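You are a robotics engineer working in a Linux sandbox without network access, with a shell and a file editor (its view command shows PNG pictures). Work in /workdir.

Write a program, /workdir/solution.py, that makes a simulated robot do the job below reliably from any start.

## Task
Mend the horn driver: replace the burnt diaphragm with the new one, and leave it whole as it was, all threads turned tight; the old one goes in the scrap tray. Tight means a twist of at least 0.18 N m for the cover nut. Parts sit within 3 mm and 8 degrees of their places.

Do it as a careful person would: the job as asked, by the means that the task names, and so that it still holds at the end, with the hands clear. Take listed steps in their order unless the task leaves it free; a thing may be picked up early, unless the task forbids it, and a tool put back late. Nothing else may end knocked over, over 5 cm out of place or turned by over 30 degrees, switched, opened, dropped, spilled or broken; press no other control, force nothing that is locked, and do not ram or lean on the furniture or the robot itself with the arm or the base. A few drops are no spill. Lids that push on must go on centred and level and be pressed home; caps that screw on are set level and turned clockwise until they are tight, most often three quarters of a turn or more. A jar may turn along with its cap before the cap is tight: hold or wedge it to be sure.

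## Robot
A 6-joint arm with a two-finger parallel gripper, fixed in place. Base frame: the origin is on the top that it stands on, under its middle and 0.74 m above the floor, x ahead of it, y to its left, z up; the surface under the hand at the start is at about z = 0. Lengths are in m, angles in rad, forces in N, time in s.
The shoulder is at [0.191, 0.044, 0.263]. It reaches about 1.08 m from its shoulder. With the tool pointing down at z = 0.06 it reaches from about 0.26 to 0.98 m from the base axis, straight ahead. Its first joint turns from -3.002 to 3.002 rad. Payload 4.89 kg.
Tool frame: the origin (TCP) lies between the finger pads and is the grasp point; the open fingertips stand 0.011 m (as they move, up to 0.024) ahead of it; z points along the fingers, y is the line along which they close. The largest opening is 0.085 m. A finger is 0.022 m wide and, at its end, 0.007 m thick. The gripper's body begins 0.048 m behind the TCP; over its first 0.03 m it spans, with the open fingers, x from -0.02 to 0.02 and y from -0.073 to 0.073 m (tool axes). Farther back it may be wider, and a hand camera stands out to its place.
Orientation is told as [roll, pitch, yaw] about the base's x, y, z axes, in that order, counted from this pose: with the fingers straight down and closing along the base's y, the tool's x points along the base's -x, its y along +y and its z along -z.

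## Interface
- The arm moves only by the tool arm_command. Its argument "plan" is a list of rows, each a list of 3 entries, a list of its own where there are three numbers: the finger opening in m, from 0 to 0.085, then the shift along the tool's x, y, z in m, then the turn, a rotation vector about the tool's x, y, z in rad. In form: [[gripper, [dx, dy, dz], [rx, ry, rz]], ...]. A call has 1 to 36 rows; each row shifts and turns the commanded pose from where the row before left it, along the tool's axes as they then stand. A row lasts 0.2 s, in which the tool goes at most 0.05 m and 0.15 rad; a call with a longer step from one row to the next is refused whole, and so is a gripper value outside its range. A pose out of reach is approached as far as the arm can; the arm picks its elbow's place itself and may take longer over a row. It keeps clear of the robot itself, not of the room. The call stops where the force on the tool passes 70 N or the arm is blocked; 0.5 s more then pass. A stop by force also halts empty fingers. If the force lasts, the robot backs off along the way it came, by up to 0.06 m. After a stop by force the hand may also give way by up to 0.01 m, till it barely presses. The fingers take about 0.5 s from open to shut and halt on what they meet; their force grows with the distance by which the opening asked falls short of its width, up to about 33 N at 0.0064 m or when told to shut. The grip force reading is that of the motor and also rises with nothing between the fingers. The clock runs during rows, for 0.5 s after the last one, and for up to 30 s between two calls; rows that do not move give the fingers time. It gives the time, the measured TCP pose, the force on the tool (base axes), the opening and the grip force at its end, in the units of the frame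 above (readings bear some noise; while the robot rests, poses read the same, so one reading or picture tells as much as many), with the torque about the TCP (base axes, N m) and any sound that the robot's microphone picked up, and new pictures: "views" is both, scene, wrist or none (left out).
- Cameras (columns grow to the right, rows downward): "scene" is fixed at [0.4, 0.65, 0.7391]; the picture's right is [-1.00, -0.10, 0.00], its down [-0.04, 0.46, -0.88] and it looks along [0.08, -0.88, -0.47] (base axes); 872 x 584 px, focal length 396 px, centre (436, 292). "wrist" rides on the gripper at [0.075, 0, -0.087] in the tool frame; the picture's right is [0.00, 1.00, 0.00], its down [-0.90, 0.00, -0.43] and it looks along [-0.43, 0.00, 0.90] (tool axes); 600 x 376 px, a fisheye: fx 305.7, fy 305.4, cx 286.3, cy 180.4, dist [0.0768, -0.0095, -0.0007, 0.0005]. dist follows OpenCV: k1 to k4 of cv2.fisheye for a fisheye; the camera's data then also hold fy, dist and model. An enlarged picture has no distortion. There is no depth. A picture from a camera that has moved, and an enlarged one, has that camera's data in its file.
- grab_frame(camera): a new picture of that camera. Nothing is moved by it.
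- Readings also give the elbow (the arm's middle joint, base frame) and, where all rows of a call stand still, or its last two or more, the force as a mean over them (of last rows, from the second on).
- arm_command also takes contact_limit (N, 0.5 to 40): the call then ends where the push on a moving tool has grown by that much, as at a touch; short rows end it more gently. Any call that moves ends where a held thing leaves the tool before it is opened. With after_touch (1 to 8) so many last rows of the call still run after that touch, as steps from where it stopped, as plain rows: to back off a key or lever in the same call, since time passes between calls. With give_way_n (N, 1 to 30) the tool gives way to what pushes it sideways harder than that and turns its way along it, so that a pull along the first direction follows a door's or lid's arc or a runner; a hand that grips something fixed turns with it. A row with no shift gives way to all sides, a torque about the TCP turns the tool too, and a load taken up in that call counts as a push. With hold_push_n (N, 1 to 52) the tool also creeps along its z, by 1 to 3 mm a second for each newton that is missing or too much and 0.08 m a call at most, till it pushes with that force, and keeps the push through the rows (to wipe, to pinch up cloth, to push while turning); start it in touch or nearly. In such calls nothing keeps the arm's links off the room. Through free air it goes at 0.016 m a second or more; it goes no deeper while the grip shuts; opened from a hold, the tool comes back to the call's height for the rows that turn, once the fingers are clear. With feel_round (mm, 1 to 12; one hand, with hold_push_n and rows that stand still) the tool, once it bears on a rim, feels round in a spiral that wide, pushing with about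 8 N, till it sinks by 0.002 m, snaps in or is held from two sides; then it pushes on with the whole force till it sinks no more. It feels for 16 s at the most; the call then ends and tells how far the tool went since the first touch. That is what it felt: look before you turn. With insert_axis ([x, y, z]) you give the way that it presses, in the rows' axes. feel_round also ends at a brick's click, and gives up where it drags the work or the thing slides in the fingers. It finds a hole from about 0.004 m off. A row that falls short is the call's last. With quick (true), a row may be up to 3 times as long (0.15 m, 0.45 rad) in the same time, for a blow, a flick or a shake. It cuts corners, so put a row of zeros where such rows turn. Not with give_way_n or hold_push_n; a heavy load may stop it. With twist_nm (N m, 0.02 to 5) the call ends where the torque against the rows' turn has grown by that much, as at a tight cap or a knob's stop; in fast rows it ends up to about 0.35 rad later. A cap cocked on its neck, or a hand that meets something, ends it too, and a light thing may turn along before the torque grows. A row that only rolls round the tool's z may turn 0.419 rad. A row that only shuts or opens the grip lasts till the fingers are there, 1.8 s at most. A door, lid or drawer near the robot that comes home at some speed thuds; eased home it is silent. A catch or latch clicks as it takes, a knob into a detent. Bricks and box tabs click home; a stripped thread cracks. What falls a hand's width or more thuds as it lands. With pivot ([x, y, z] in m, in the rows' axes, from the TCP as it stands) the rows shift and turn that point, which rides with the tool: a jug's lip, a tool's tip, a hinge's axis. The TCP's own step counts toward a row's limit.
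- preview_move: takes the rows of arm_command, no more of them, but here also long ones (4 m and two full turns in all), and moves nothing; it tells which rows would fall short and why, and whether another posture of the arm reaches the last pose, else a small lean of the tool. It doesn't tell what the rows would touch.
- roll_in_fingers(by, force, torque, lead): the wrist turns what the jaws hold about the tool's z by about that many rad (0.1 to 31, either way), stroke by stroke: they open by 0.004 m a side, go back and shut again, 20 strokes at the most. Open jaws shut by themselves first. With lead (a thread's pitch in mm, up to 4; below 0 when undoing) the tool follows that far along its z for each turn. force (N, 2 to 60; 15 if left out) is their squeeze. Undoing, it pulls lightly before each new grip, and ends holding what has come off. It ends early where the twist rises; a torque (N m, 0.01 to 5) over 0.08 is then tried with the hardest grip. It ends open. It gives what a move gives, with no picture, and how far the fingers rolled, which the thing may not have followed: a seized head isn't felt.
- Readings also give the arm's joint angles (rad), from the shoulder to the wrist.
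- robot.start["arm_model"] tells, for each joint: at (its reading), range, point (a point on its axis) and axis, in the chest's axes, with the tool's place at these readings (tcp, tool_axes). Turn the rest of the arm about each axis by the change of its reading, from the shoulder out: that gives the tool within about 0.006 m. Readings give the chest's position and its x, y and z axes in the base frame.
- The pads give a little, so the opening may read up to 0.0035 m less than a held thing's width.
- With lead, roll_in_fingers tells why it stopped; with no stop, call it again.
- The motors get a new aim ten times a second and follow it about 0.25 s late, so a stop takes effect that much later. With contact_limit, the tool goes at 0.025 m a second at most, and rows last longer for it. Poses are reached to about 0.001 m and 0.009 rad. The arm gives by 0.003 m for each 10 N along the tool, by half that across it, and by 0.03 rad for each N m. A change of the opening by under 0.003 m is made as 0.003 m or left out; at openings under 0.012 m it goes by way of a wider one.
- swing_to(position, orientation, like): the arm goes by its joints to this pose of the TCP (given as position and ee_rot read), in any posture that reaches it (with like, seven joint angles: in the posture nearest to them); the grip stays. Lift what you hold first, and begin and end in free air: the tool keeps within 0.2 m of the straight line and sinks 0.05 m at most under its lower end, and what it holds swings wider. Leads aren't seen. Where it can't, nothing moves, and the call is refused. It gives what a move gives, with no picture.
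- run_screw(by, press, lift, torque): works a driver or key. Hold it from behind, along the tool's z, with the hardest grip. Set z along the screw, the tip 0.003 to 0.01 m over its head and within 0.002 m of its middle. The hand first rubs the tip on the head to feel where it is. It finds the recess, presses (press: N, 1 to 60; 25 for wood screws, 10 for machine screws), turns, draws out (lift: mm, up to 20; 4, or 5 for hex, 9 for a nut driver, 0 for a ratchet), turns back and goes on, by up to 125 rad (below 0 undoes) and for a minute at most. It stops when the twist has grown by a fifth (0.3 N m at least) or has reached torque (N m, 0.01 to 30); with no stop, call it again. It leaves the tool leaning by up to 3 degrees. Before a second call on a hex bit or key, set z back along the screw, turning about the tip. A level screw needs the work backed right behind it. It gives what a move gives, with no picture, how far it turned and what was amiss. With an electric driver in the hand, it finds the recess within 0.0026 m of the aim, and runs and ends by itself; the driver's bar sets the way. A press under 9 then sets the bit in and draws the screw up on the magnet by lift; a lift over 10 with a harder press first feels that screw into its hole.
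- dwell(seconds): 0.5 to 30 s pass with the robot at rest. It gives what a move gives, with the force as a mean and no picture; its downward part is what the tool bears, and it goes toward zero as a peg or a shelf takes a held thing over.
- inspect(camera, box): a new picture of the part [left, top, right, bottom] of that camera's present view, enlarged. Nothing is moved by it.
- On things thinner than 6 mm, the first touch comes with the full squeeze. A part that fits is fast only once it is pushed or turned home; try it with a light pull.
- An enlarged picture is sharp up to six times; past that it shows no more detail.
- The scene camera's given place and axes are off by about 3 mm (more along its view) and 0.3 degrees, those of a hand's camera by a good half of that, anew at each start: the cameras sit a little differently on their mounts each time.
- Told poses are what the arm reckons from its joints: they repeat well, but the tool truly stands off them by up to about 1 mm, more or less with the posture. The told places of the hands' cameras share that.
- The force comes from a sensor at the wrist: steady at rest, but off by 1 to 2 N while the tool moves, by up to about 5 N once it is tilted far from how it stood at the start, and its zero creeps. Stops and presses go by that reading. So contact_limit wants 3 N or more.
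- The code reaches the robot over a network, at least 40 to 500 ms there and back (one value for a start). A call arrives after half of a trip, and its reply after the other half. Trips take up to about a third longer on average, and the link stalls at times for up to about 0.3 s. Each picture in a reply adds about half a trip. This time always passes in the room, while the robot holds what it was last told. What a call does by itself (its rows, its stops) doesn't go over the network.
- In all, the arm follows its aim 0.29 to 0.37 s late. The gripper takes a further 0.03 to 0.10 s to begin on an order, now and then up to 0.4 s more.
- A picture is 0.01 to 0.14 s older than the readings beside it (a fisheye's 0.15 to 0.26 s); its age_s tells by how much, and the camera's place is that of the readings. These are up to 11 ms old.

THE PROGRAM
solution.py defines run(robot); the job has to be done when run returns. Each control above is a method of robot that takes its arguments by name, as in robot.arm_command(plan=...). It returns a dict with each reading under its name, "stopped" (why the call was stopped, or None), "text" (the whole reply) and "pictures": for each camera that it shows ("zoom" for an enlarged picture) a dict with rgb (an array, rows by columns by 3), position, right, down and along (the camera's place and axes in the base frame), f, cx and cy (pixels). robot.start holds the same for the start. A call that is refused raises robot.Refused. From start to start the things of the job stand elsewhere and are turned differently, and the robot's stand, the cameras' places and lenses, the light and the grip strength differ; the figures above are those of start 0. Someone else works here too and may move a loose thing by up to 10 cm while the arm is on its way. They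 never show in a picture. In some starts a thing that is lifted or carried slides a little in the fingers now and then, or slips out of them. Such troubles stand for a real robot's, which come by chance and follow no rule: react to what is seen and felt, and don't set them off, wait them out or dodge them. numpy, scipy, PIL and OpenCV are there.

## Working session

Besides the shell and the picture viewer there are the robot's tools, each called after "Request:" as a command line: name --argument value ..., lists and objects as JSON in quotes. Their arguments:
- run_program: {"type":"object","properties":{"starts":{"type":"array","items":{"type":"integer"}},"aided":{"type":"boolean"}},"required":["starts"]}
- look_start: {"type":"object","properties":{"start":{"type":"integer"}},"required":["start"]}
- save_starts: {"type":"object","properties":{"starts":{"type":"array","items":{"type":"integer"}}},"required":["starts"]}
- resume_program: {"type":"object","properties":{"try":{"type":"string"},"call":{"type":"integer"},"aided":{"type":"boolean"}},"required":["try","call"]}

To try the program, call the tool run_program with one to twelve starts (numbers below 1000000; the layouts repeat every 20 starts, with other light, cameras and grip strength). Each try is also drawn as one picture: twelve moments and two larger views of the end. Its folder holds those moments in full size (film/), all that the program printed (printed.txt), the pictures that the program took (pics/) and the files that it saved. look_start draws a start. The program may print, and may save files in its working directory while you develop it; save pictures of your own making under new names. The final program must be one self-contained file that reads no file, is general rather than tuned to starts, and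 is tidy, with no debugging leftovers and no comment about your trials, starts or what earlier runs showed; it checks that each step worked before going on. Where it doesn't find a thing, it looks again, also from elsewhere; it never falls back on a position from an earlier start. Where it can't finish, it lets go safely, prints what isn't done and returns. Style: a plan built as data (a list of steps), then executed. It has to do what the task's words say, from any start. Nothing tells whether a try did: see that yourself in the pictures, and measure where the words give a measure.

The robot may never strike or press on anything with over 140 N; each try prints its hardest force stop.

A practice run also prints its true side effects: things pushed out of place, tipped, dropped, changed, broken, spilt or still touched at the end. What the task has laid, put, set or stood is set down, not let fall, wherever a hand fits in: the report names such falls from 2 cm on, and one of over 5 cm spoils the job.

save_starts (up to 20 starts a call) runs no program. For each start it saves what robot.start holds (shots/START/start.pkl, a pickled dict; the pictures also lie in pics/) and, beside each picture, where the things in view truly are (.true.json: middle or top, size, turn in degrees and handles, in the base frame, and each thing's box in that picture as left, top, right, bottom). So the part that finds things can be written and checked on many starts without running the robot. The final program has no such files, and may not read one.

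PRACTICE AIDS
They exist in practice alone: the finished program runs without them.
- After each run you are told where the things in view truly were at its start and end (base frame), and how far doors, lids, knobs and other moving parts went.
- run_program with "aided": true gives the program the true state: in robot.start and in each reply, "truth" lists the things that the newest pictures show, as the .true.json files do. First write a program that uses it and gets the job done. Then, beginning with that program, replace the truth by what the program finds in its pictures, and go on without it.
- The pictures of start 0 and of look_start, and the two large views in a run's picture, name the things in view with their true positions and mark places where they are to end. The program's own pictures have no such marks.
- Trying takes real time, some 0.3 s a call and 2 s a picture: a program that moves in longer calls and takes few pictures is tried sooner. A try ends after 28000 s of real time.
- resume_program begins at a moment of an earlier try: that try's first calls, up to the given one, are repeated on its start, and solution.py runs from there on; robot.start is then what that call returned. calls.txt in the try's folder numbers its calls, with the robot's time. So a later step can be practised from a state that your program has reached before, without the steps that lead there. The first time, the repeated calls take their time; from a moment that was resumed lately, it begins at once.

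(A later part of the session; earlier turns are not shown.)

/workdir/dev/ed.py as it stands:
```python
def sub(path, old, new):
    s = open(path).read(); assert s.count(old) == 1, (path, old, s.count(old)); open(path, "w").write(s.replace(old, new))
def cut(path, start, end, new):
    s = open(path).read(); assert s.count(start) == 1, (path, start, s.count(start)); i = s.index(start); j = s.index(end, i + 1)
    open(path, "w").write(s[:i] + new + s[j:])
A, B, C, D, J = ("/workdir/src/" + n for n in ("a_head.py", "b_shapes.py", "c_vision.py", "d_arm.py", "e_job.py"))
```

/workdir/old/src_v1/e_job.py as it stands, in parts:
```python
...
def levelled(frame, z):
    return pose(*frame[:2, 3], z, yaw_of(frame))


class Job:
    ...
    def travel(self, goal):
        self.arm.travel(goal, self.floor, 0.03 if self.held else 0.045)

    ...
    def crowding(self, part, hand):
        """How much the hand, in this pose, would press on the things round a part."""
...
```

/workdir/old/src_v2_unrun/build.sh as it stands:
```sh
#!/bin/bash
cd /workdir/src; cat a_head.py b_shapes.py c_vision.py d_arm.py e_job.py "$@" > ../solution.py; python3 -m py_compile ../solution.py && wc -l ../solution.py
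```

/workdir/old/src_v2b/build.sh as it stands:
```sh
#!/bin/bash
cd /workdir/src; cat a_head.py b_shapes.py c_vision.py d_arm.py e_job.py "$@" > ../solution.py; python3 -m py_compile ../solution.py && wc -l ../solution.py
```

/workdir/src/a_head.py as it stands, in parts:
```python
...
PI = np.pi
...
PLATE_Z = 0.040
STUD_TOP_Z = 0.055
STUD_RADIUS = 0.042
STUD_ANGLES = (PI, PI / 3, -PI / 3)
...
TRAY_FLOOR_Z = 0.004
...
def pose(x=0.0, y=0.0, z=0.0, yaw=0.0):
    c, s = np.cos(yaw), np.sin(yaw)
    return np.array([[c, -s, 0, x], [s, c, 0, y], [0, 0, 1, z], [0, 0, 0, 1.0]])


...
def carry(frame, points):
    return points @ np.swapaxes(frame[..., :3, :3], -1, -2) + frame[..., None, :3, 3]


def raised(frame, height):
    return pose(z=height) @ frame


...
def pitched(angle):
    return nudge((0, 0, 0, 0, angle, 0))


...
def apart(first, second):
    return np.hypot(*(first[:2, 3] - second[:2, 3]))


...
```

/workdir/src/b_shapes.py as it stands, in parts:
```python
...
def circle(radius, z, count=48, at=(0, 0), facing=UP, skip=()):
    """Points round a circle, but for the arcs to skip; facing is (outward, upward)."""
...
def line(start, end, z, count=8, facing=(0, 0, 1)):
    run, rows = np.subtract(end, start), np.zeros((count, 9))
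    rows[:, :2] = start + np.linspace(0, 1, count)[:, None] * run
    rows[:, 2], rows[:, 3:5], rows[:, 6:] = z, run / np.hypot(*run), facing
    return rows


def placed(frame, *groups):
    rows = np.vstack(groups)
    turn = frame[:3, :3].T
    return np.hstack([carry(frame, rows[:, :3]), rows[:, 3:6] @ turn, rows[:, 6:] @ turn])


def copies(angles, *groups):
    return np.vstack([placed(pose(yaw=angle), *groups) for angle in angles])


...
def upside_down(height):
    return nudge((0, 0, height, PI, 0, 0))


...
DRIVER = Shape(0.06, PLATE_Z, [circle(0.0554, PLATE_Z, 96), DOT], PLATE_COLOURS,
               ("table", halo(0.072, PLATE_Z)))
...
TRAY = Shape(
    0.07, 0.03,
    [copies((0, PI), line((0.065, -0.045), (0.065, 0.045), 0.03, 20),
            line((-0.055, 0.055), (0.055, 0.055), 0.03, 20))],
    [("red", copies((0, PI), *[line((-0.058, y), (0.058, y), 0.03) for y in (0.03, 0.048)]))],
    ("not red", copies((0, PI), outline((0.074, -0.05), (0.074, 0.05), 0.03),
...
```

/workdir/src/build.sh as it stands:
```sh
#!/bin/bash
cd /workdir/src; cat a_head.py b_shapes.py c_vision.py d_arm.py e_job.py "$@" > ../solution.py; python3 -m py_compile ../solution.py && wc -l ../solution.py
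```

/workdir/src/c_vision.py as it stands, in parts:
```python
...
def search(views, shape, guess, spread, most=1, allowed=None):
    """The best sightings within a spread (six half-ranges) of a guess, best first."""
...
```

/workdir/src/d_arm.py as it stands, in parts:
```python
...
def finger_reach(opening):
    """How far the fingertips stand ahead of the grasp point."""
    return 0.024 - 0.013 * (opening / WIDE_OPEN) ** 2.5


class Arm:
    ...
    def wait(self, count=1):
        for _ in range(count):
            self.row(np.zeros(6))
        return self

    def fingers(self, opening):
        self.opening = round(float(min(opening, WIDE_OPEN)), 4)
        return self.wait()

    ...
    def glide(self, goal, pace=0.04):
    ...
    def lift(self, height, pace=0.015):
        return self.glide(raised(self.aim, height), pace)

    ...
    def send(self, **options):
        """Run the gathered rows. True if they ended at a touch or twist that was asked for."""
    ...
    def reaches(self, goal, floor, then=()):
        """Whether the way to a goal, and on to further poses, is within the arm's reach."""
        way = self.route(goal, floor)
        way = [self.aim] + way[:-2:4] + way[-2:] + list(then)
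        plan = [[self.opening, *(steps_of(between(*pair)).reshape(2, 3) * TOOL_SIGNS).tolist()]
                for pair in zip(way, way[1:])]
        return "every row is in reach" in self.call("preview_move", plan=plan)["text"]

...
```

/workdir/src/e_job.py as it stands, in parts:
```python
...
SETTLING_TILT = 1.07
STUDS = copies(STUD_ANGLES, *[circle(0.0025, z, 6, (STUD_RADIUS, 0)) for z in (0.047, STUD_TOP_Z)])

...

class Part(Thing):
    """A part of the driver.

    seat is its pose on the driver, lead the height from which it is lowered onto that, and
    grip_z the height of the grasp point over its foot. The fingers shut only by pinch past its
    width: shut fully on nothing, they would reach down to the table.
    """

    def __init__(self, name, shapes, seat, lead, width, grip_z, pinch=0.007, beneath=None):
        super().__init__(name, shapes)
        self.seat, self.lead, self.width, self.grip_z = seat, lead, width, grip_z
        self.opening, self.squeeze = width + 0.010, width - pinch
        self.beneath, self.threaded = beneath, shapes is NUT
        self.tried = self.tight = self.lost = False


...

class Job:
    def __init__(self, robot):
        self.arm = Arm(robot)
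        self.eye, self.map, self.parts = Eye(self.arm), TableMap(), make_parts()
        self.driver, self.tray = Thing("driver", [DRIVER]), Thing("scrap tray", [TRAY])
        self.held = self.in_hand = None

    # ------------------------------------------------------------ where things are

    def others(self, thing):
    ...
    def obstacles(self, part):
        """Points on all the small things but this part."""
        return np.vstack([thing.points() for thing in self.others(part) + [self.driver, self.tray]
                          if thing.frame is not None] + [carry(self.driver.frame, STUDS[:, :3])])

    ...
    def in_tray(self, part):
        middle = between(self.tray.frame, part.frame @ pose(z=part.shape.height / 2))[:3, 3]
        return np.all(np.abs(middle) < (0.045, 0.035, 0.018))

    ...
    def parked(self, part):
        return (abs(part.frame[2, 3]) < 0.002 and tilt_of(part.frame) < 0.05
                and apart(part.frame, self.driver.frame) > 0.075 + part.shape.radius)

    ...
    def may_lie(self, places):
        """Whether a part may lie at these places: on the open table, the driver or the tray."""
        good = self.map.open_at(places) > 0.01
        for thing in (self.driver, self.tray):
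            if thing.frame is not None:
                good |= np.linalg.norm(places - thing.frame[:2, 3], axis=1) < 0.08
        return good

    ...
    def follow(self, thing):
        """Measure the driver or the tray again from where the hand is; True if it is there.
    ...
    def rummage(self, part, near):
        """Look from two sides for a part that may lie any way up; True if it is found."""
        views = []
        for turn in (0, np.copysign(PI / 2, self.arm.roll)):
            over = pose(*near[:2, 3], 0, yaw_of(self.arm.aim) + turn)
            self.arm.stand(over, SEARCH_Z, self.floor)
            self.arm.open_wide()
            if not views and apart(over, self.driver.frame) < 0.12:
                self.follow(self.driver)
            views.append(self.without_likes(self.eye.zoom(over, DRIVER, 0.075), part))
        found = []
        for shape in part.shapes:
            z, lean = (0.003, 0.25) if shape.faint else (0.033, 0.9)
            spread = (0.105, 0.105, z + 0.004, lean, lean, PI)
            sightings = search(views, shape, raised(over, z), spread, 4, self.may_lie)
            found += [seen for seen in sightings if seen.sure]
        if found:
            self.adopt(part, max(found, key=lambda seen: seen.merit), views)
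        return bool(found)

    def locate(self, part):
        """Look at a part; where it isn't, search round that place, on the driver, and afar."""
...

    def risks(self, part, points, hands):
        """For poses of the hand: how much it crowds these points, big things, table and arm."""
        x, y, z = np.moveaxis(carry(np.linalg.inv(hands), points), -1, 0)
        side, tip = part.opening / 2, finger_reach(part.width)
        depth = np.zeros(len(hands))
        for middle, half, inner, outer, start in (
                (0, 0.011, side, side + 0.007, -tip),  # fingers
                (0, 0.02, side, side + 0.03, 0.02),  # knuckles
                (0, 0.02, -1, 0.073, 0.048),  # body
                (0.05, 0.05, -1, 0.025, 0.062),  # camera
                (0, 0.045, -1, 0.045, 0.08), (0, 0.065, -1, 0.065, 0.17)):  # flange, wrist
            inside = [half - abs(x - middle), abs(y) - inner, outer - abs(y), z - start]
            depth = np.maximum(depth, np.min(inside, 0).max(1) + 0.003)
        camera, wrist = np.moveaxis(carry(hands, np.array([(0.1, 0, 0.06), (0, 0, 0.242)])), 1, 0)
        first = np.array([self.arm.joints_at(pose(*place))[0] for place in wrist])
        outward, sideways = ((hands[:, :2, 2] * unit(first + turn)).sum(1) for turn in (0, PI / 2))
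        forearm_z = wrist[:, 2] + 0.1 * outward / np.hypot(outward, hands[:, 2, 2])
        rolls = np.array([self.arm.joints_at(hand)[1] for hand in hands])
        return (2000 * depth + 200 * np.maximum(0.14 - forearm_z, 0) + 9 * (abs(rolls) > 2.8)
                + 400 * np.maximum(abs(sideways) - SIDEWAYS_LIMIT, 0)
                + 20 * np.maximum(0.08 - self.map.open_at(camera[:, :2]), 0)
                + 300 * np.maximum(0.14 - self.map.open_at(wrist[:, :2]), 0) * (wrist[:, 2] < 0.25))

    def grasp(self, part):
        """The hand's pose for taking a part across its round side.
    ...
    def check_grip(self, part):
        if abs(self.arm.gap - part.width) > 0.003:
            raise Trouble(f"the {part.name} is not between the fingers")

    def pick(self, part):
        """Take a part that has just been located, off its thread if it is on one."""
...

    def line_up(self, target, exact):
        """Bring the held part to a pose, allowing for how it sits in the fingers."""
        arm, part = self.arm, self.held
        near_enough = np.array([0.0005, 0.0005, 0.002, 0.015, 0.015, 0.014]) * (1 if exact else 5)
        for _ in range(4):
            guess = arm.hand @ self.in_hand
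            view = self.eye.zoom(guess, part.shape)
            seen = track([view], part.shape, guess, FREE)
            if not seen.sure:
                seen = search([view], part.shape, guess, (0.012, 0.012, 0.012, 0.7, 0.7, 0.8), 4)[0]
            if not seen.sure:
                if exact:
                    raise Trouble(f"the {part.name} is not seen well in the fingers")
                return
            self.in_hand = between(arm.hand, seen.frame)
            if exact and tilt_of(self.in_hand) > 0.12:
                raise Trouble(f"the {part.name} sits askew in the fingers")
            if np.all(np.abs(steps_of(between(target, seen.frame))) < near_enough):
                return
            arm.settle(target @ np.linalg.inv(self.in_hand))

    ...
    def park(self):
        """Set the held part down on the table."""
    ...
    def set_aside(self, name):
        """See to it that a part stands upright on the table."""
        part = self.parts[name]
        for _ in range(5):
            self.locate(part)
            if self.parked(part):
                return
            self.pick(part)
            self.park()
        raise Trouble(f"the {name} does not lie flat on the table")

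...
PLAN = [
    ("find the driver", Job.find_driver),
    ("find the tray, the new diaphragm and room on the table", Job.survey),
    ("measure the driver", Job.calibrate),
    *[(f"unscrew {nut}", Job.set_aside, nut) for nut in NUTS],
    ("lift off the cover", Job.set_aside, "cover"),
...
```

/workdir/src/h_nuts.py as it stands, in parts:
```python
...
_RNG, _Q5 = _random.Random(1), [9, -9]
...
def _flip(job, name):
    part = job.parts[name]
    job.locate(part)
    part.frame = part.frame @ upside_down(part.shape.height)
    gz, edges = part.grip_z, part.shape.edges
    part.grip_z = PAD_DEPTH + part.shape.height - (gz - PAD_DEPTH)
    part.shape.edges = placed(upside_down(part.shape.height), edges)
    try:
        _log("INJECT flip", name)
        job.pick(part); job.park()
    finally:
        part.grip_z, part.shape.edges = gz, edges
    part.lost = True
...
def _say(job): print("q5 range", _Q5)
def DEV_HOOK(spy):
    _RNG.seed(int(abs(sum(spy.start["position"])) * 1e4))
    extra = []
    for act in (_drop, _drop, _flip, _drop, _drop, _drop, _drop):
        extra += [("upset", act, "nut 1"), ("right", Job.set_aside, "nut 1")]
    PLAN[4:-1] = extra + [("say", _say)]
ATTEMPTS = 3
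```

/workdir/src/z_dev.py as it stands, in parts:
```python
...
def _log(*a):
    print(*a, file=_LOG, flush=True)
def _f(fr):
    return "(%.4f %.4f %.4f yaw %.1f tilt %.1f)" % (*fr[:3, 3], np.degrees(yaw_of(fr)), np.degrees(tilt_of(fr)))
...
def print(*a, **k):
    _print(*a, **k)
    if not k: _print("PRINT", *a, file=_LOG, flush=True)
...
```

View /tmp/a.png

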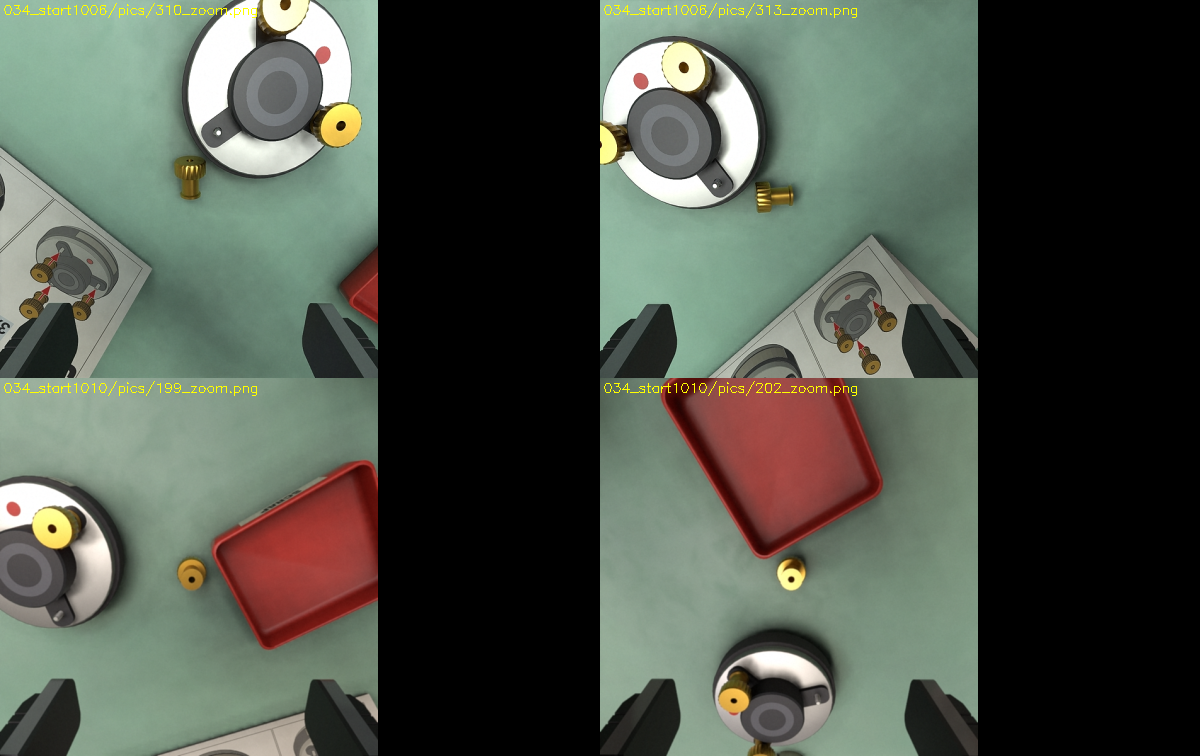

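```bash
cd /workdir && python3 - <<'EOF'
import sys; sys.path.insert(0,'dev')
from ed import *
cut(J, '''STUDS = copies(''', '''class Part(Thing):''', '''DRIVER_BULK = np.vstack([
    copies(STUD_ANGLES, *[circle(0.0025, z, 6, (STUD_RADIUS, 0)) for z in (0.047, STUD_TOP_Z)]),
    circle(0.0554, PLATE_Z, 96), *[circle(0.06, z, 96) for z in (0.012, 0.033)]])
TRAY_BULK = copies((0, PI), *[line((0.065, 0.055), corner, z, 28) for z in (0.012, 0.03)
                              for corner in ((0.065, -0.055), (-0.065, 0.055))])


class Thing:
    """Something on the table, and where it was last seen.

    Its first shape is the upright one; bulk holds the points of it that the hand keeps clear of.
    """

    def __init__(self, name, shapes, bulk):
        self.name, self.shapes, self.shape, self.frame = name, shapes, shapes[0], None
        self.bulk = bulk[:, :3]

    def points(self, frame=None):
        return carry(self.frame if frame is None else frame, self.bulk)


''')
sub(J, "super().__init__(name, shapes)", "super().__init__(name, shapes, shapes[0].edges)")
sub(J, '''        self.driver, self.tray = Thing("driver", [DRIVER]), Thing("scrap tray", [TRAY])
''', '''        self.driver = Thing("driver", [DRIVER], DRIVER_BULK)
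        self.tray = Thing("scrap tray", [TRAY], TRAY_BULK)
''')
sub(J, '''if thing.frame is not None] + [carry(self.driver.frame, STUDS[:, :3])])''', '''if thing.frame is not None])''')
cut(J, '''    def risks(self, part, points, hands):''', '''        camera, wrist = ''', '''    def risks(self, part, points, hands):
        """For poses of the hand: how much it crowds these points, big things, table and arm."""
''')
sub(J, '''        return (2000 * depth + 200 * np.maximum(0.14 - forearm_z, 0) + 9 * (abs(rolls) > 2.8)
''', '''        return (2000 * crowding(part, points, hands) + 9 * (abs(rolls) > 2.8)
                + 200 * np.maximum(0.14 - forearm_z, 0)
''')
sub(J, '''class Job:
''', '''def crowding(part, points, hands):
    """For poses of the hand, opened for a part: by how much these points come within 3 mm of it."""
    x, y, z = np.moveaxis(carry(np.linalg.inv(hands), points), -1, 0)
    side, tip = part.opening / 2, finger_reach(part.width)
    depth = np.zeros(len(hands))
    for middle, half, inner, outer, start in (
            (0, 0.011, side, side + 0.007, -tip),  # fingers
            (0, 0.02, side, side + 0.03, 0.02),  # knuckles
            (0, 0.02, -1, 0.073, 0.048),  # body
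            (0.05, 0.05, -1, 0.025, 0.062),  # camera
            (0, 0.045, -1, 0.045, 0.08), (0, 0.065, -1, 0.065, 0.17)):  # flange, wrist
        inside = [half - abs(x - middle), abs(y) - inner, outer - abs(y), z - start]
        depth = np.maximum(depth, np.min(inside, 0).max(1) + 0.003)
    return depth


class Job:
''')
sub(J, '''    def line_up(self, target, exact):''', '''    def hemmed_in(self, part):
        """Whether a fallen part lies so close to something that the fingers can't take it."""
        return (part.points()[:, 2].min() < 0.01
                and crowding(part, self.obstacles(part), self.grasp(part)[None])[0] > 0.0015)

    def draw_clear(self, part):
        """Pinch a part along the side of what hems it in, and slide it away from that."""
        arm, own = self.arm, part.points()
        middle = (own.min(0) + own.max(0)) / 2
        offsets = (middle - self.obstacles(part))[:, :2]
        x, y = (offsets / np.hypot(*offsets.T)[:, None] ** 6).sum(0)
        away = pose(*middle[:2], 0.028 + TRAY_FLOOR_Z * self.in_tray(part), np.arctan2(y, x))
        opening = 2 * np.abs(carry(np.linalg.inv(away), own)[:, 1]).max() + 0.012
        for turn in (0, PI):
            start, end = (away @ pose(shift, yaw=turn) for shift in (0.004, 0.034))
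            if arm.reaches(raised(start, 0.05), self.floor, [start, end]):
                arm.fingers(opening).travel(raised(start, 0.05), self.floor)
                part.lost = True
                if not arm.glide(start, 0.004).send(contact_limit=6):
                    arm.fingers(part.squeeze).wait(2).send()
                    arm.glide(end, 0.004).send(contact_limit=10)
                arm.fingers(opening).wait().lift(0.05).send()
                return

    def line_up(self, target, exact):''')
sub(J, '''        for _ in range(5):
            self.locate(part)
            if self.parked(part):
                return
            self.pick(part)
            self.park()
''', '''        for tries in range(7):
            self.locate(part)
            if tries < 3 and self.hemmed_in(part):
                self.draw_clear(part)
            elif self.parked(part):
                return
            else:
                self.pick(part)
                self.park()
''')
EOF
sed -n '/    def risks/,/    def grasp/p' src/e_job.py
python3 - <<'EOF'
import re
p='/workdir/src/h_nuts.py'; s=open(p).read()
s=s.replace("gz, edges = part.grip_z, part.shape.edges","gz, edges = part.grip_z, part.bulk").replace("part.shape.edges = placed(upside_down(part.shape.height), edges)","part.bulk = carry(upside_down(part.shape.height), edges)").replace("part.grip_z, part.shape.edges = gz, edges","part.grip_z, part.bulk = gz, edges")
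s=s[:s.index("def DEV_HOOK")]
open('/workdir/src/h_nutlib.py','w').write(s)
open(p,'w').write('''def DEV_HOOK(spy):
    _RNG.seed(int(abs(sum(spy.start["position"])) * 1e4))
    extra = []
    for act in (_drop, _drop, _flip, _drop, _drop, _drop, _drop):
        extra += [("upset", act, "nut 1"), ("right", Job.set_aside, "nut 1")]
    PLAN[4:-1] = extra + [("say", _say)]
ATTEMPTS = 3
''')
open('/workdir/src/h_hem.py','w').write('''def _hem(job, name, where):
    """lay the nut on its side and push it against the driver or the tray"""
    part, arm = job.parts[name], job.arm
    job.set_aside(name); job.pick(part)
    base = job.driver if where == "driver" else job.tray
    for _ in range(300):
        if where == "driver": spot = base.frame @ pose(yaw=_RNG.uniform(0, 7)) @ pose(_RNG.uniform(0.076, 0.085))
        elif where == "tray": spot = base.frame @ pose(_RNG.uniform(-0.06, 0.06), _RNG.choice([-1, 1]) * _RNG.uniform(0.072, 0.08))
        else: spot = base.frame @ pose(_RNG.choice([-1, 1]) * _RNG.uniform(0.02, 0.04), _RNG.choice([-1, 1]) * _RNG.uniform(0.015, 0.03))
        goal = levelled(spot, 0.075) @ pose(yaw=_RNG.uniform(0, 7)) @ pitched(_RNG.choice([-0.7, -0.55, 0.55])) @ pose(z=0.03)
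        if job.risks(part, job.obstacles(part), goal[None])[0] < 1 and arm.reaches(goal, job.floor) and arm.reaches(levelled(goal, 0.15), job.floor): break
    arm.travel(goal, job.floor)
    _log("INJECT drop", name, where, _f(goal))
    part.frame, part.lost = levelled(spot, 0), True
    job.held = arm.load = None
    arm.fingers(0.04).wait(3).send()
    arm.glide(arm.aim @ pose(z=0.03)).glide(levelled(arm.aim, 0.15)).send()
_dc = Job.draw_clear
def _dc2(self, part):
    print("draw clear"); return _dc(self, part)
Job.draw_clear = _dc2
def DEV_HOOK(spy):
    _RNG.seed(int(abs(sum(spy.start["position"])) * 1e4))
    extra = []
    for where in ("driver", "driver", "tray", "driver", "in", "driver", "driver"):
        extra += [("upset", _hem, "nut 1", where), ("right " + where, Job.set_aside, "nut 1")]
    PLAN[4:-1] = extra + [("say", _say)]
ATTEMPTS = 3
''')
EOF
src/build.sh z_dev.py h_nutlib.py h_hem.py; cat src/[a-e]_*.py | awk 'length>100'
```

```text
    def risks(self, part, points, hands):
        """For poses of the hand: how much it crowds these points, big things, table and arm."""
        camera, wrist = np.moveaxis(carry(hands, np.array([(0.1, 0, 0.06), (0, 0, 0.242)])), 1, 0)
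        first = np.array([self.arm.joints_at(pose(*place))[0] for place in wrist])
        outward, sideways = ((hands[:, :2, 2] * unit(first + turn)).sum(1) for turn in (0, PI / 2))
        forearm_z = wrist[:, 2] + 0.1 * outward / np.hypot(outward, hands[:, 2, 2])
        rolls = np.array([self.arm.joints_at(hand)[1] for hand in hands])
        return (2000 * crowding(part, points, hands) + 9 * (abs(rolls) > 2.8)
                + 200 * np.maximum(0.14 - forearm_z, 0)
                + 400 * np.maximum(abs(sideways) - SIDEWAYS_LIMIT, 0)
                + 20 * np.maximum(0.08 - self.map.open_at(camera[:, :2]), 0)
                + 300 * np.maximum(0.14 - self.map.open_at(wrist[:, :2]), 0) * (wrist[:, 2] < 0.25))

    def grasp(self, part):
1649 ../solution.py
```

Request:
run_program --starts '[1006,1010,1002,1013,1004,1018]' --aided true

```text
start 1006: the program ran to its end; ended at 1022 s after 532 calls; force stops 0; side effects: none; picture: runs/035_start1006/film.png
truly, at the start (base frame, m): new diaphragm middle [0.091, -0.754, 0.009], turned 158.0 degrees; driver cover middle [0.25, -0.5, 0.052], turned -90.0 degrees; cover nut middle [0.282, -0.5, 0.06], turned -90.0 degrees; cover nut middle [0.219, -0.464, 0.06], turned -90.0 degrees; cover nut middle [0.219, -0.536, 0.06], turned -90.0 degrees; scrap top [0.188, -0.26, 0.004], turned -68.0 degrees
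truly, at the end (base frame, m): new diaphragm middle [0.091, -0.754, 0.009], turned 158.0 degrees; driver cover middle [0.25, -0.5, 0.052], turned -90.0 degrees; cover nut middle [0.12, -0.441, 0.016], turned -39.0 degrees; cover nut middle [0.219, -0.464, 0.06], turned -90.0 degrees; cover nut middle [0.219, -0.536, 0.06], turned -90.0 degrees; scrap top [0.188, -0.26, 0.004], turned -68.0 degrees; driver magnet middle [0.24, -0.5, 0.028], turned -90.0 degrees; scrap tray middle [0.188, -0.26, 0.015], turned -68.0 degrees
right tray: the nut 1 is not between the fingers
upset: the part left the fingers
upset: the part left the fingers
upset: the part left the fingers
q5 range [0.941, 2.089]
The driver is mended and the burnt diaphragm is in the scrap tray.

start 1010: the program ran to its end; ended at 942 s after 470 calls; force stops 0; side effects: none; picture: runs/035_start1010/film.png
truly, at the start (base frame, m): new diaphragm middle [0.222, -0.576, 0.009], turned 73.0 degrees; driver cover middle [0.25, -0.45, 0.052], turned -90.0 degrees; cover nut middle [0.282, -0.45, 0.06], turned -90.0 degrees; cover nut middle [0.219, -0.414, 0.06], turned -90.0 degrees; cover nut middle [0.219, -0.486, 0.06], turned -90.0 degrees; scrap top [0.305, -0.26, 0.004], turned -70.0 degrees; driver magnet middle [0.24, -0.45, 0.028], turned -90.0 degrees; driver leaflet middle [0.582, -0.39, 0.133], turned -84.0 degrees; scrap tray middle [0.305, -0.26, 0.015], turned -70.0 degrees
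truly, at the end (base frame, m): new diaphragm middle [0.222, -0.576, 0.009], turned 73.0 degrees; driver cover middle [0.25, -0.45, 0.052], turned -90.0 degrees; cover nut middle [0.14, -0.539, 0.016], turned 97.0 degrees; cover nut middle [0.219, -0.413, 0.06], turned -90.0 degrees; cover nut middle [0.219, -0.486, 0.06], turned -90.0 degrees; scrap top [0.304, -0.26, 0.004], turned -70.0 degrees; driver magnet middle [0.24, -0.45, 0.028], turned -90.0 degrees; scrap tray middle [0.304, -0.26, 0.015], turned -70.0 degrees
right driver: the part left the fingers
upset: the part left the fingers
draw clear
q5 range [0.944, 2.185]
The driver is mended and the burnt diaphragm is in the scrap tray.

start 1002: the program ran to its end; ended at 1082 s after 538 calls; force stops 0; side effects: none; picture: runs/035_start1002/film.png
truly, at the start (base frame, m): new diaphragm middle [0.559, -0.481, 0.009], turned -5.0 degrees; driver cover middle [0.46, -0.389, 0.052], turned 135.0 degrees; cover nut middle [0.437, -0.412, 0.06], turned 135.0 degrees; cover nut middle [0.507, -0.393, 0.06], turned 135.0 degrees; cover nut middle [0.456, -0.341, 0.06], turned 135.0 degrees; scrap top [0.656, -0.672, 0.004], turned 175.0 degrees; driver magnet middle [0.467, -0.382, 0.028], turned 135.0 degrees; driver leaflet middle [0.293, -0.697, 0.133], turned 139.0 degrees
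truly, at the end (base frame, m): new diaphragm middle [0.587, -0.492, 0.009], turned 4.0 degrees; driver cover middle [0.459, -0.389, 0.052], turned 135.0 degrees; cover nut middle [0.605, -0.658, 0.017], turned -76.0 degrees; cover nut middle [0.507, -0.393, 0.06], turned 135.0 degrees; cover nut middle [0.456, -0.341, 0.06], turned 135.0 degrees; scrap top [0.643, -0.698, 0.004], turned 170.0 degrees; scrap tray middle [0.643, -0.698, 0.015], turned 170.0 degrees; driver leaflet middle [0.293, -0.697, 0.133], turned 139.0 degrees; driver magnet middle [0.467, -0.382, 0.028], turned 135.0 degrees; parts bin middle [0.601, -1.039, 0.063], turned 139.0 degrees
draw clear
draw clear
right in: the nut 1 was not found
draw clear
draw clear
draw clear
right in: the part left the fingers
right in: the fingers met something on the way to the nut 1
Not done: right in; upset; right driver; upset; right driver; say.

start 1013: the program ran to its end; ended at 632 s after 313 calls; force stops 2, the hardest at 70 N; side effects: hd magnet was pushed out of place; picture: runs/035_start1013/film.png
truly, at the start (base frame, m): new diaphragm middle [0.333, -0.301, 0.009], turned 27.0 degrees; driver cover middle [0.495, -0.141, 0.052], turned -45.0 degrees; cover nut middle [0.518, -0.119, 0.06], turned -45.0 degrees; cover nut middle [0.447, -0.138, 0.06], turned -45.0 degrees; cover nut middle [0.499, -0.189, 0.06], turned -45.0 degrees; scrap top [0.318, 0.114, 0.004], turned -8.0 degrees; driver leaflet middle [0.64, 0.167, 0.133], turned -58.0 degrees; scrap tray middle [0.318, 0.114, 0.015], turned -8.0 degrees; driver magnet middle [0.488, -0.148, 0.028], turned -45.0 degrees; parts bin middle [0.354, 0.509, 0.063], turned -41.0 degrees
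truly, at the end (base frame, m): new diaphragm middle [0.333, -0.301, 0.009], turned 27.0 degrees; driver cover middle [0.558, -0.367, 0.052], turned -95.0 degrees; cover nut middle [0.588, -0.222, 0.022], turned -28.0 degrees; cover nut middle [0.53, -0.328, 0.06], turned -97.0 degrees; cover nut middle [0.524, -0.4, 0.06], turned -97.0 degrees; scrap top [0.604, -0.273, 0.027], turned 81.0 degrees; driver magnet middle [0.548, -0.366, 0.028], turned -95.0 degrees; scrap tray middle [0.605, -0.269, 0.037], turned 81.0 degrees
right in: stopped in row 20: the force on the tool passed its limit at 70 N (the readings are from after the stop); the commanded pose is now the measured one
right in: the fingers met something on the way to the nut 1
right in: the fingers met something on the way to the nut 1
Not done: right in; upset; right driver; upset; right driver; say.

start 1004: the program ran to its end; ended at 507 s after 365 calls; force stops 0; side effects: none; picture: runs/035_start1004/film.png
truly, at the start (base frame, m): new diaphragm middle [0.212, -0.817, 0.009], turned 117.0 degrees; driver cover middle [0.25, -0.6, 0.052], turned -90.0 degrees; cover nut middle [0.282, -0.6, 0.06], turned -90.0 degrees; cover nut middle [0.219, -0.564, 0.06], turned -90.0 degrees; cover nut middle [0.219, -0.636, 0.06], turned -90.0 degrees; scrap top [0.182, -0.413, 0.004], turned -76.0 degrees; driver leaflet middle [0.54, -0.645, 0.133], turned -70.0 degrees; scrap tray middle [0.182, -0.413, 0.015], turned -76.0 degrees; driver magnet middle [0.24, -0.6, 0.028], turned -90.0 degrees
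truly, at the end (base frame, m): new diaphragm middle [0.212, -0.817, 0.009], turned 117.0 degrees; driver cover middle [0.25, -0.6, 0.052], turned -90.0 degrees; cover nut middle [0.004, -0.384, 0.013], turned 70.0 degrees; cover nut middle [0.219, -0.564, 0.06], turned -90.0 degrees; cover nut middle [0.22, -0.636, 0.06], turned -90.0 degrees; scrap top [0.184, -0.411, 0.004], turned -77.0 degrees; scrap tray middle [0.184, -0.411, 0.015], turned -77.0 degrees; driver magnet middle [0.24, -0.6, 0.028], turned -90.0 degrees
draw clear
right tray: a pose is out of reach
right tray: a pose is out of reach
right tray: a pose is out of reach
Not done: right tray; upset; right driver; upset; right in; upset; right driver; upset; right driver; say.
take the hand away: a pose is out of reach
take the hand away: a pose is out of reach
take the hand away: a pose is out of reach

start 1018: the program ran to its end; ended at 930 s after 487 calls; force stops 0; side effects: none; picture: runs/035_start1018/film.png
truly, at the start (base frame, m): new diaphragm middle [0.191, -0.313, 0.009], turned -85.0 degrees; driver cover middle [0.2, -0.5, 0.052], turned -90.0 degrees; cover nut middle [0.232, -0.5, 0.06], turned -90.0 degrees; cover nut middle [0.169, -0.464, 0.06], turned -90.0 degrees; cover nut middle [0.169, -0.536, 0.06], turned -90.0 degrees; scrap top [0.368, -0.293, 0.004], turned -76.0 degrees; scrap tray middle [0.368, -0.293, 0.015], turned -76.0 degrees; parts bin middle [0.56, 0.06, 0.063], turned -86.0 degrees
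truly, at the end (base frame, m): new diaphragm middle [0.153, -0.328, 0.009], turned -84.0 degrees; driver cover middle [0.2, -0.5, 0.052], turned -90.0 degrees; cover nut middle [0.179, -0.641, 0.016], turned 174.0 degrees; cover nut middle [0.169, -0.464, 0.06], turned -90.0 degrees; cover nut middle [0.169, -0.536, 0.06], turned -90.0 degrees; scrap top [0.37, -0.292, 0.004], turned -77.0 degrees; driver magnet middle [0.19, -0.5, 0.028], turned -90.0 degrees; driver leaflet middle [0.49, -0.634, 0.133], turned -99.0 degrees
draw clear
draw clear
q5 range [0.969, 2.21]
The driver is mended and the burnt diaphragm is in the scrap tray.
```

```bash
cd /workdir; f() { grep -v -E "inspect|Q5|^[A-Z]+_?[A-Z]* *(nut 1)? *$" | sed 's/stops so far: ., the hardest at .. N//; s/cover nut/nut/' | grep -v -E "search nut.*(e0\.[0-4]|b0\.[0-3])" | cut -c1-190; }; L=runs/035_start1013/log.txt; n=$(grep -n "passed its limit" $L | head -1 | cut -d: -f1); sed -n "$((n-26)),$((n+1))p" $L | f; echo; echo "=== 1004"; L=runs/035_start1004/log.txt; n=$(grep -n "PRINT right tray" $L | head -1 | cut -d: -f1); sed -n "$((n-14)),$((n+8))p" $L | f; grep -E "arm_" $L | tail -2 | cut -c1-330
```

```text
   -> True (0.3387 0.1565 0.0148 yaw 83.3 tilt 90.2)
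   -> (0.3723 0.1525 0.0308 yaw 173.2 tilt 17.2)
   -> (0.3723 0.1525 0.0308 yaw 173.2 tilt 17.2)
   270 arm_ 20  t 539.8 [0.3802, 0.1515, 0.0567] [0.0, 0.298, -0.117] F [1.27, -0.85, -0.76] Tz -0.05 gap 0.0359 q6 0.134 
   271 arm_ 7 {'contact_limit': 6} t 542.0 [0.3727, 0.1526, 0.0307] [0.0, 0.298, -0.117] F [0.9, -1.0, 0.0] Tz -0.03 gap 0.0359 q6 0.138 
   272 arm_ 3  t 548.2 [0.3727, 0.1528, 0.0308] [0.002, 0.297, -0.115] F [1.1, -1.05, 0.04] Tz -0.02 gap 0.0281 q6 0.136 
   273 arm_ 7 {'contact_limit': 10} t 550.4 [0.3727, 0.1523, 0.0541] [0.002, 0.297, -0.117] F [0.5, -0.7, -2.3] Tz -0.04 gap 0.0281 q6 0.136 
   -> (0.6000 -0.2200 0.0035 yaw 164.9 tilt 23.3)
LOWER   0.025
   275 arm_ 36  t 558.8 [0.5989, -0.2234, 0.0689] [-0.002, -0.833, 1.45] F [3.1, 2.1, 9.0] Tz 0.22 gap 0.0281 q6 -2.512 
   276 arm_ 2  t 560.0 [0.5992, -0.2234, 0.0687] [0.0, -0.832, 1.445] F [1.7, 3.87, 10.12] Tz 0.06 gap 0.0281 q6 -2.508 
   277 arm_ 16 {'contact_limit': 4} t 561.2 [0.5992, -0.223, 0.0679] [0.0, -0.817, 1.447] F [2.3, 4.5, 2.8] Tz 0.11 gap 0.0281 q6 -2.498 stopped in row 3: the force on the tool changed by as
   rest height 0.0266
   278 arm_ 2  t 562.4 [0.5989, -0.2235, 0.0876] [0.002, -0.827, 1.445] F [2.1, 1.0, -1.0] Tz 0.17 gap 0.0281 q6 -2.505 
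   -> (0.5600 -0.2600 0.0035 yaw 164.4 tilt 23.3)
LOWER   0.025
   280 arm_ 20  t 567.4 [0.5623, -0.2609, 0.0711] [0.003, -0.79, 1.47] F [9.29, 11.89, 28.17] Tz 0.44 gap 0.0284 q6 -2.574  | stopped in row 20: the force on the tool passed its limit at 70 
   281 dwel 0 {'seconds': 0.5} t 568.6 [0.5634, -0.2594, 0.0733] [-0.003, -0.796, 1.466] F [2.41, 0.9, -0.74] Tz 0.17 gap 0.0284 q6 -2.573 

=== 1004
   253 preview would fall short: row 2, 3, 4 (row 2: the arm would meet the robot's body; short by 0.067 m and 0.035 rad; no clear post
   254 preview would fall short: row 2 (row 2: the arm would meet the robot's body; short by 0.05 m and 0.14 rad; another posture of th
   255 preview would fall short: row 2, 3, 4, 5, 6, 7, 8 (row 2: the arm would meet the robot's body; short by 0.005 m and 0.471 rad; a
   256 preview would fall short: row 2, 3, 4 (row 2: the arm would meet the robot's body; short by 0.059 m and 0.07 rad; another postur
   257 preview would fall short: row 2, 3, 4 (row 2: the arm would meet the robot's body; short by 0.048 m and 0.175 rad; another postu
   258 preview would fall short: row 2, 3, 4, 5 (row 2: the arm would meet the robot's body; short by 0.063 m and 0.035 rad; no clear p
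   259 preview would fall short: row 2 (row 2: the arm would meet the robot's body; short by 0.034 m and 0.209 rad; another posture of 
   260 preview would fall short: row 2, 3 (row 2: the arm would meet the robot's body; short by 0.037 m and 0.297 rad; another posture 
   261 preview would fall short: row 2, 3, 4 (row 2: the arm would meet the robot's body; short by 0.068 m and 0.0 rad; no clear postur
   262 preview would fall short: row 2, 3, 4 (row 2: the arm would meet the robot's body; short by 0.066 m and 0.035 rad; no clear post
   263 preview would fall short: row 2, 3, 4, 5, 6, 7, 8, 9 (row 2: the arm would meet the robot's body; short by 0.007 m and 0.489 rad
   -> (0.0260 -0.3992 0.0428 yaw 175.6 tilt 40.5)
   265 arm_ 36  t 443.4 [0.0728, -0.4076, 0.2004] [0.0, 0.0, 2.856] F [0.3, 0.0, -0.3] Tz -0.01 gap 0.0363 q6 1.553 out of reach, approached as far as the arm can: row 3 (row 3: the arm woul
   266 dwel 0 {'seconds': 0.5} t 444.5 [0.0728, -0.4076, 0.2004] [0.0, 0.0, 2.856] F [0.21, -0.22, -0.37] Tz 0.0 gap 0.0363 q6 1.553 
PRINT right tray: a pose is out of reach
   267 arm_ 5  t 446.1 [0.0728, -0.4076, 0.2004] [0.0, 0.0, 2.856] F [-0.1, -0.3, -0.4] Tz -0.01 gap 0.0443 q6 1.553 out of reach, approached as far as the arm can: row 3 (row 3: the arm wou
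   268 dwel 0 {'seconds': 0.5} t 447.3 [0.0728, -0.4076, 0.2004] [0.0, 0.0, 2.856] F [0.24, -0.2, -0.37] Tz 0.0 gap 0.0443 q6 1.553 
   269 preview would fall short: row 2, 3, 4 (row 2: the arm would meet the robot's body; short by 0.067 m and 0.0 rad; no clear postur
   270 preview would fall short: row 2, 3, 4, 5, 6 (row 2: the arm would meet the robot's body; short by 0.026 m and 0.489 rad; no clea
   271 preview would fall short: row 2, 3, 4, 5, 6 (row 2: the arm would meet the robot's body; short by 0.026 m and 0.489 rad; no clea
   362 arm_ 2  t 503.1 [0.0708, -0.4101, 0.2046] [0.0, 0.002, 2.915] F [0.0, 0.0, -0.3] Tz -0.01 gap 0.0605 q6 1.489 out of reach, approached as far as the arm can: row 1 (row 1: the arm would meet the robot's body; short by 0.023 m and 0.0 rad)
   364 arm_ 5  t 505.8 [0.0708, -0.4101, 0.2046] [0.0, 0.002, 2.915] F [-0.1, -0.2, -0.4] Tz -0.01 gap 0.0685 q6 1.489 out of reach, approached as far as the arm can: row 3 (row 3: the arm would meet the robot's body; short by 0.015 m and 0.0 rad)
```

```bash
cd /workdir && python3 - <<'EOF'
import re,glob,collections
g=collections.defaultdict(list)
for f in glob.glob('runs/0[23][0-9]_*/log.txt'):
    if int(f[5:8])<22: continue
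    name=None
    for l in open(f):
        if l.startswith('PICK'): name=re.sub(r' \d','',l[5:].strip())
        m=re.search(r"'contact_limit': 10}.*gap ([\d.]+)",l)
        if m and name: g[name].append(float(m.group(1))); name=None
for k,v in g.items():
    v=sorted(v); print(k,len(v),v[:3],v[len(v)//2],v[-5:])
EOF
f() { grep -v -E "inspect|Q5|^(LOCATE|RUMMAGE|GRASP|MEASURE)" | sed 's/cover nut/nut/' | grep -E "PRINT|-> |MOVED|contact_limit|INJECT|HUNT" | cut -c1-150; }; L=runs/035_start1002/log.txt; n=$(grep -n "INJECT drop nut 1 in" $L | head -1 | cut -d: -f1); sed -n "$n,\$p" $L | f | head -44
```

```text
nut 465 [0.0, 0.0137, 0.0144] 0.0253 [0.0261, 0.0261, 0.0261, 0.0261, 0.0281]
cover 95 [0.0456, 0.0564, 0.0566] 0.0568 [0.0569, 0.0569, 0.0569, 0.0569, 0.0572]
clamp ring 78 [0.0475, 0.0479, 0.0479] 0.048 [0.0481, 0.0481, 0.0481, 0.0481, 0.0481]
burnt diaphragm 43 [0.0475, 0.0475, 0.0475] 0.0477 [0.0481, 0.0481, 0.0481, 0.0481, 0.0481]
new diaphragm 40 [0.0475, 0.0475, 0.0475] 0.0476 [0.0481, 0.0481, 0.0481, 0.0481, 0.0481]
INJECT drop nut 1 in (0.6674 -0.6510 0.1006 yaw 1.4 tilt 31.5)
   -> True (0.5959 -0.6441 0.0121 yaw -72.7 tilt 78.4)
   -> True (0.5957 -0.6406 0.0131 yaw -75.2 tilt 78.4)
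   -> (0.6294 -0.6315 0.0379 yaw -11.9 tilt 33.6)
PRINT draw clear
   324 arm_ 13 {'contact_limit': 6} t 741.8 [0.6149, -0.6417, 0.0509] [0.002, -0.002, 2.494] F [-0.3, -0.5, 1.9] Tz 0.02 gap 0.0479 q6 2.773 stopped i
   -> False (0.5957 -0.6406 0.0131 yaw -75.2 tilt 78.4)
   -> False (0.5957 -0.6406 0.0131 yaw -75.2 tilt 78.4)
HUNT nut 1  
PRINT right in: the nut 1 was not found
   -> True (0.5956 -0.6415 0.0133 yaw -73.6 tilt 79.3)
   -> (0.6288 -0.6380 0.0345 yaw 5.9 tilt 17.2)
PRINT draw clear
   482 arm_ 13 {'contact_limit': 6} t 949.7 [0.6145, -0.6418, 0.0508] [0.002, 0.0, 2.464] F [0.8, -0.3, 1.7] Tz 0.0 gap 0.0492 q6 2.801 stopped in row
   -> True (0.5961 -0.6451 0.0119 yaw -73.1 tilt 78.8)
   -> (0.6294 -0.6345 0.0367 yaw -9.1 tilt 33.6)
PRINT draw clear
   494 arm_ 13 {'contact_limit': 6} t 978.9 [0.6149, -0.6444, 0.0509] [-0.003, 0.001, 2.669] F [0.0, 0.1, 1.1] Tz 0.01 gap 0.0472 q6 2.595 stopped in 
   -> True (0.5962 -0.6451 0.0112 yaw -73.5 tilt 78.8)
   -> (0.6295 -0.6347 0.0360 yaw -9.5 tilt 33.6)
PRINT draw clear
   506 arm_ 13 {'contact_limit': 6} t 1008.1 [0.6149, -0.644, 0.0511] [0.002, -0.003, 2.665] F [0.1, 0.0, 1.8] Tz 0.0 gap 0.0465 q6 2.601 stopped in r
   -> True (0.5964 -0.6452 0.0112 yaw -72.5 tilt 78.0)
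   -> (0.6297 -0.6347 0.0360 yaw -9.6 tilt 33.6)
   518 arm_ 6 {'contact_limit': 6} t 1037.4 [0.63, -0.635, 0.0369] [0.53, -0.258, 2.979] F [0.9, -0.1, 1.3] Tz 0.02 gap 0.0363 q6 2.337 
   520 arm_ 7 {'contact_limit': 10} t 1046.0 [0.6297, -0.6345, 0.0598] [0.53, -0.258, 2.97] F [-0.4, -0.5, -1.8] Tz -0.01 gap 0.0145 q6 2.347 
PRINT right in: the part left the fingers
   TRUTH MOVED scrap tray [ 0.654 -0.673  0.015] [ 0.643 -0.698  0.015]
   -> True (0.5895 -0.6616 0.0180 yaw -77.3 tilt 90.5)
   -> (0.6225 -0.6542 0.0337 yaw 12.7 tilt 17.2)
   -> (0.6225 -0.6542 0.0337 yaw 12.7 tilt 17.2)
   535 arm_ 7 {'contact_limit': 6} t 1075.6 [0.6269, -0.6531, 0.0497] [0.0, -0.302, -2.923] F [-0.3, -0.8, 1.0] Tz -0.05 gap 0.036 q6 2.005 stopped in
PRINT right in: the fingers met something on the way to the nut 1
PRINT Not done: right in; upset; right driver; upset; right driver; say.
```

```bash
cd /workdir && python3 - <<'EOF'
import sys; sys.path.insert(0,'dev')
from ed import *
sub(J, '''def crowding(part, points, hands):
    """For poses of the hand, opened for a part: by how much these points come within 3 mm of it."""
''', '''def crowding(part, points, hands, hollow=True):
    """For poses of the hand, opened for a part: by how much these points come within 3 mm of it.

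    Unless the hand is taken as hollow, points between the fingers count as well.
    """
''')
sub(J, "(0, 0.011, side, side + 0.007, -tip),  # fingers", "(0, 0.011, side if hollow else -1, side + 0.007, -tip),  # fingers")
sub(J, '''        return (part.points()[:, 2].min() < 0.01
                and crowding(part, self.obstacles(part), self.grasp(part)[None])[0] > 0.0015)
''', '''        return part.points()[:, 2].min() < 0.01 and crowding(
            part, self.obstacles(part), self.grasp(part)[None], hollow=False)[0] > 0.0015
''')
sub(J, "if abs(self.arm.gap - part.width) > 0.003:", "if not -0.003 < self.arm.gap - part.width < 0.001:")
sub(J, '''            if not views and apart(over, self.driver.frame) < 0.12:
                self.follow(self.driver)
''', '''            for thing in (self.driver, self.tray):
                if not views and apart(over, thing.frame) < 0.12:
                    self.follow(thing)
''')
EOF
python3 - <<'EOF'
import re,glob,collections
# grip readings right after shutting (the moment of check_grip)
g=collections.defaultdict(list)
for f in glob.glob('/workdir/runs/0[23][0-9]_*/log.txt'):
    if int(f.split('/')[3][:3])<22: continue
    name=None; L=open(f).read().split('\n')
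    for i,l in enumerate(L):
        if l.startswith(('PICK','SCREW_DOWN')): name=re.sub(r' \d','',l.split(' ',1)[1].strip())
        if name and " arm_ " in l:
            m=re.search(r"gap ([\d.]+)",l); w={'nut':0.026,'cover':0.057}.get(name,0.048)
            d=float(m.group(1))-w
            if 0.0004<d<0.003: g[name].append((round(d,4),f.split('/')[3][:9],i))
for k,v in g.items(): print(k,len(v),sorted(set((a,b) for a,b,c in v))[:12])
EOF
sed -i 's/for where in (.*):/for where in ("driver", "driver", "driver", "driver", "driver", "in"):/; s/_RNG.uniform(0.076, 0.085)/_RNG.uniform(0.074, 0.08)/' src/h_hem.py
src/build.sh z_dev.py h_nutlib.py h_hem.py; cat src/[a-e]_*.py | awk 'length>100'
```

```text
cover 40 [(0.0009, '024_start'), (0.001, '022_start'), (0.001, '023_start'), (0.001, '024_start'), (0.001, '031_start'), (0.0011, '022_start'), (0.0011, '023_start'), (0.0013, '024_start'), (0.0014, '023_start'), (0.0015, '023_start'), (0.0015, '031_start')]
new diaphragm 1 [(0.0028, '031_start')]
clamp ring 1 [(0.0012, '023_start')]
nut 10 [(0.0021, '035_start'), (0.0024, '035_start')]
1653 ../solution.py
```

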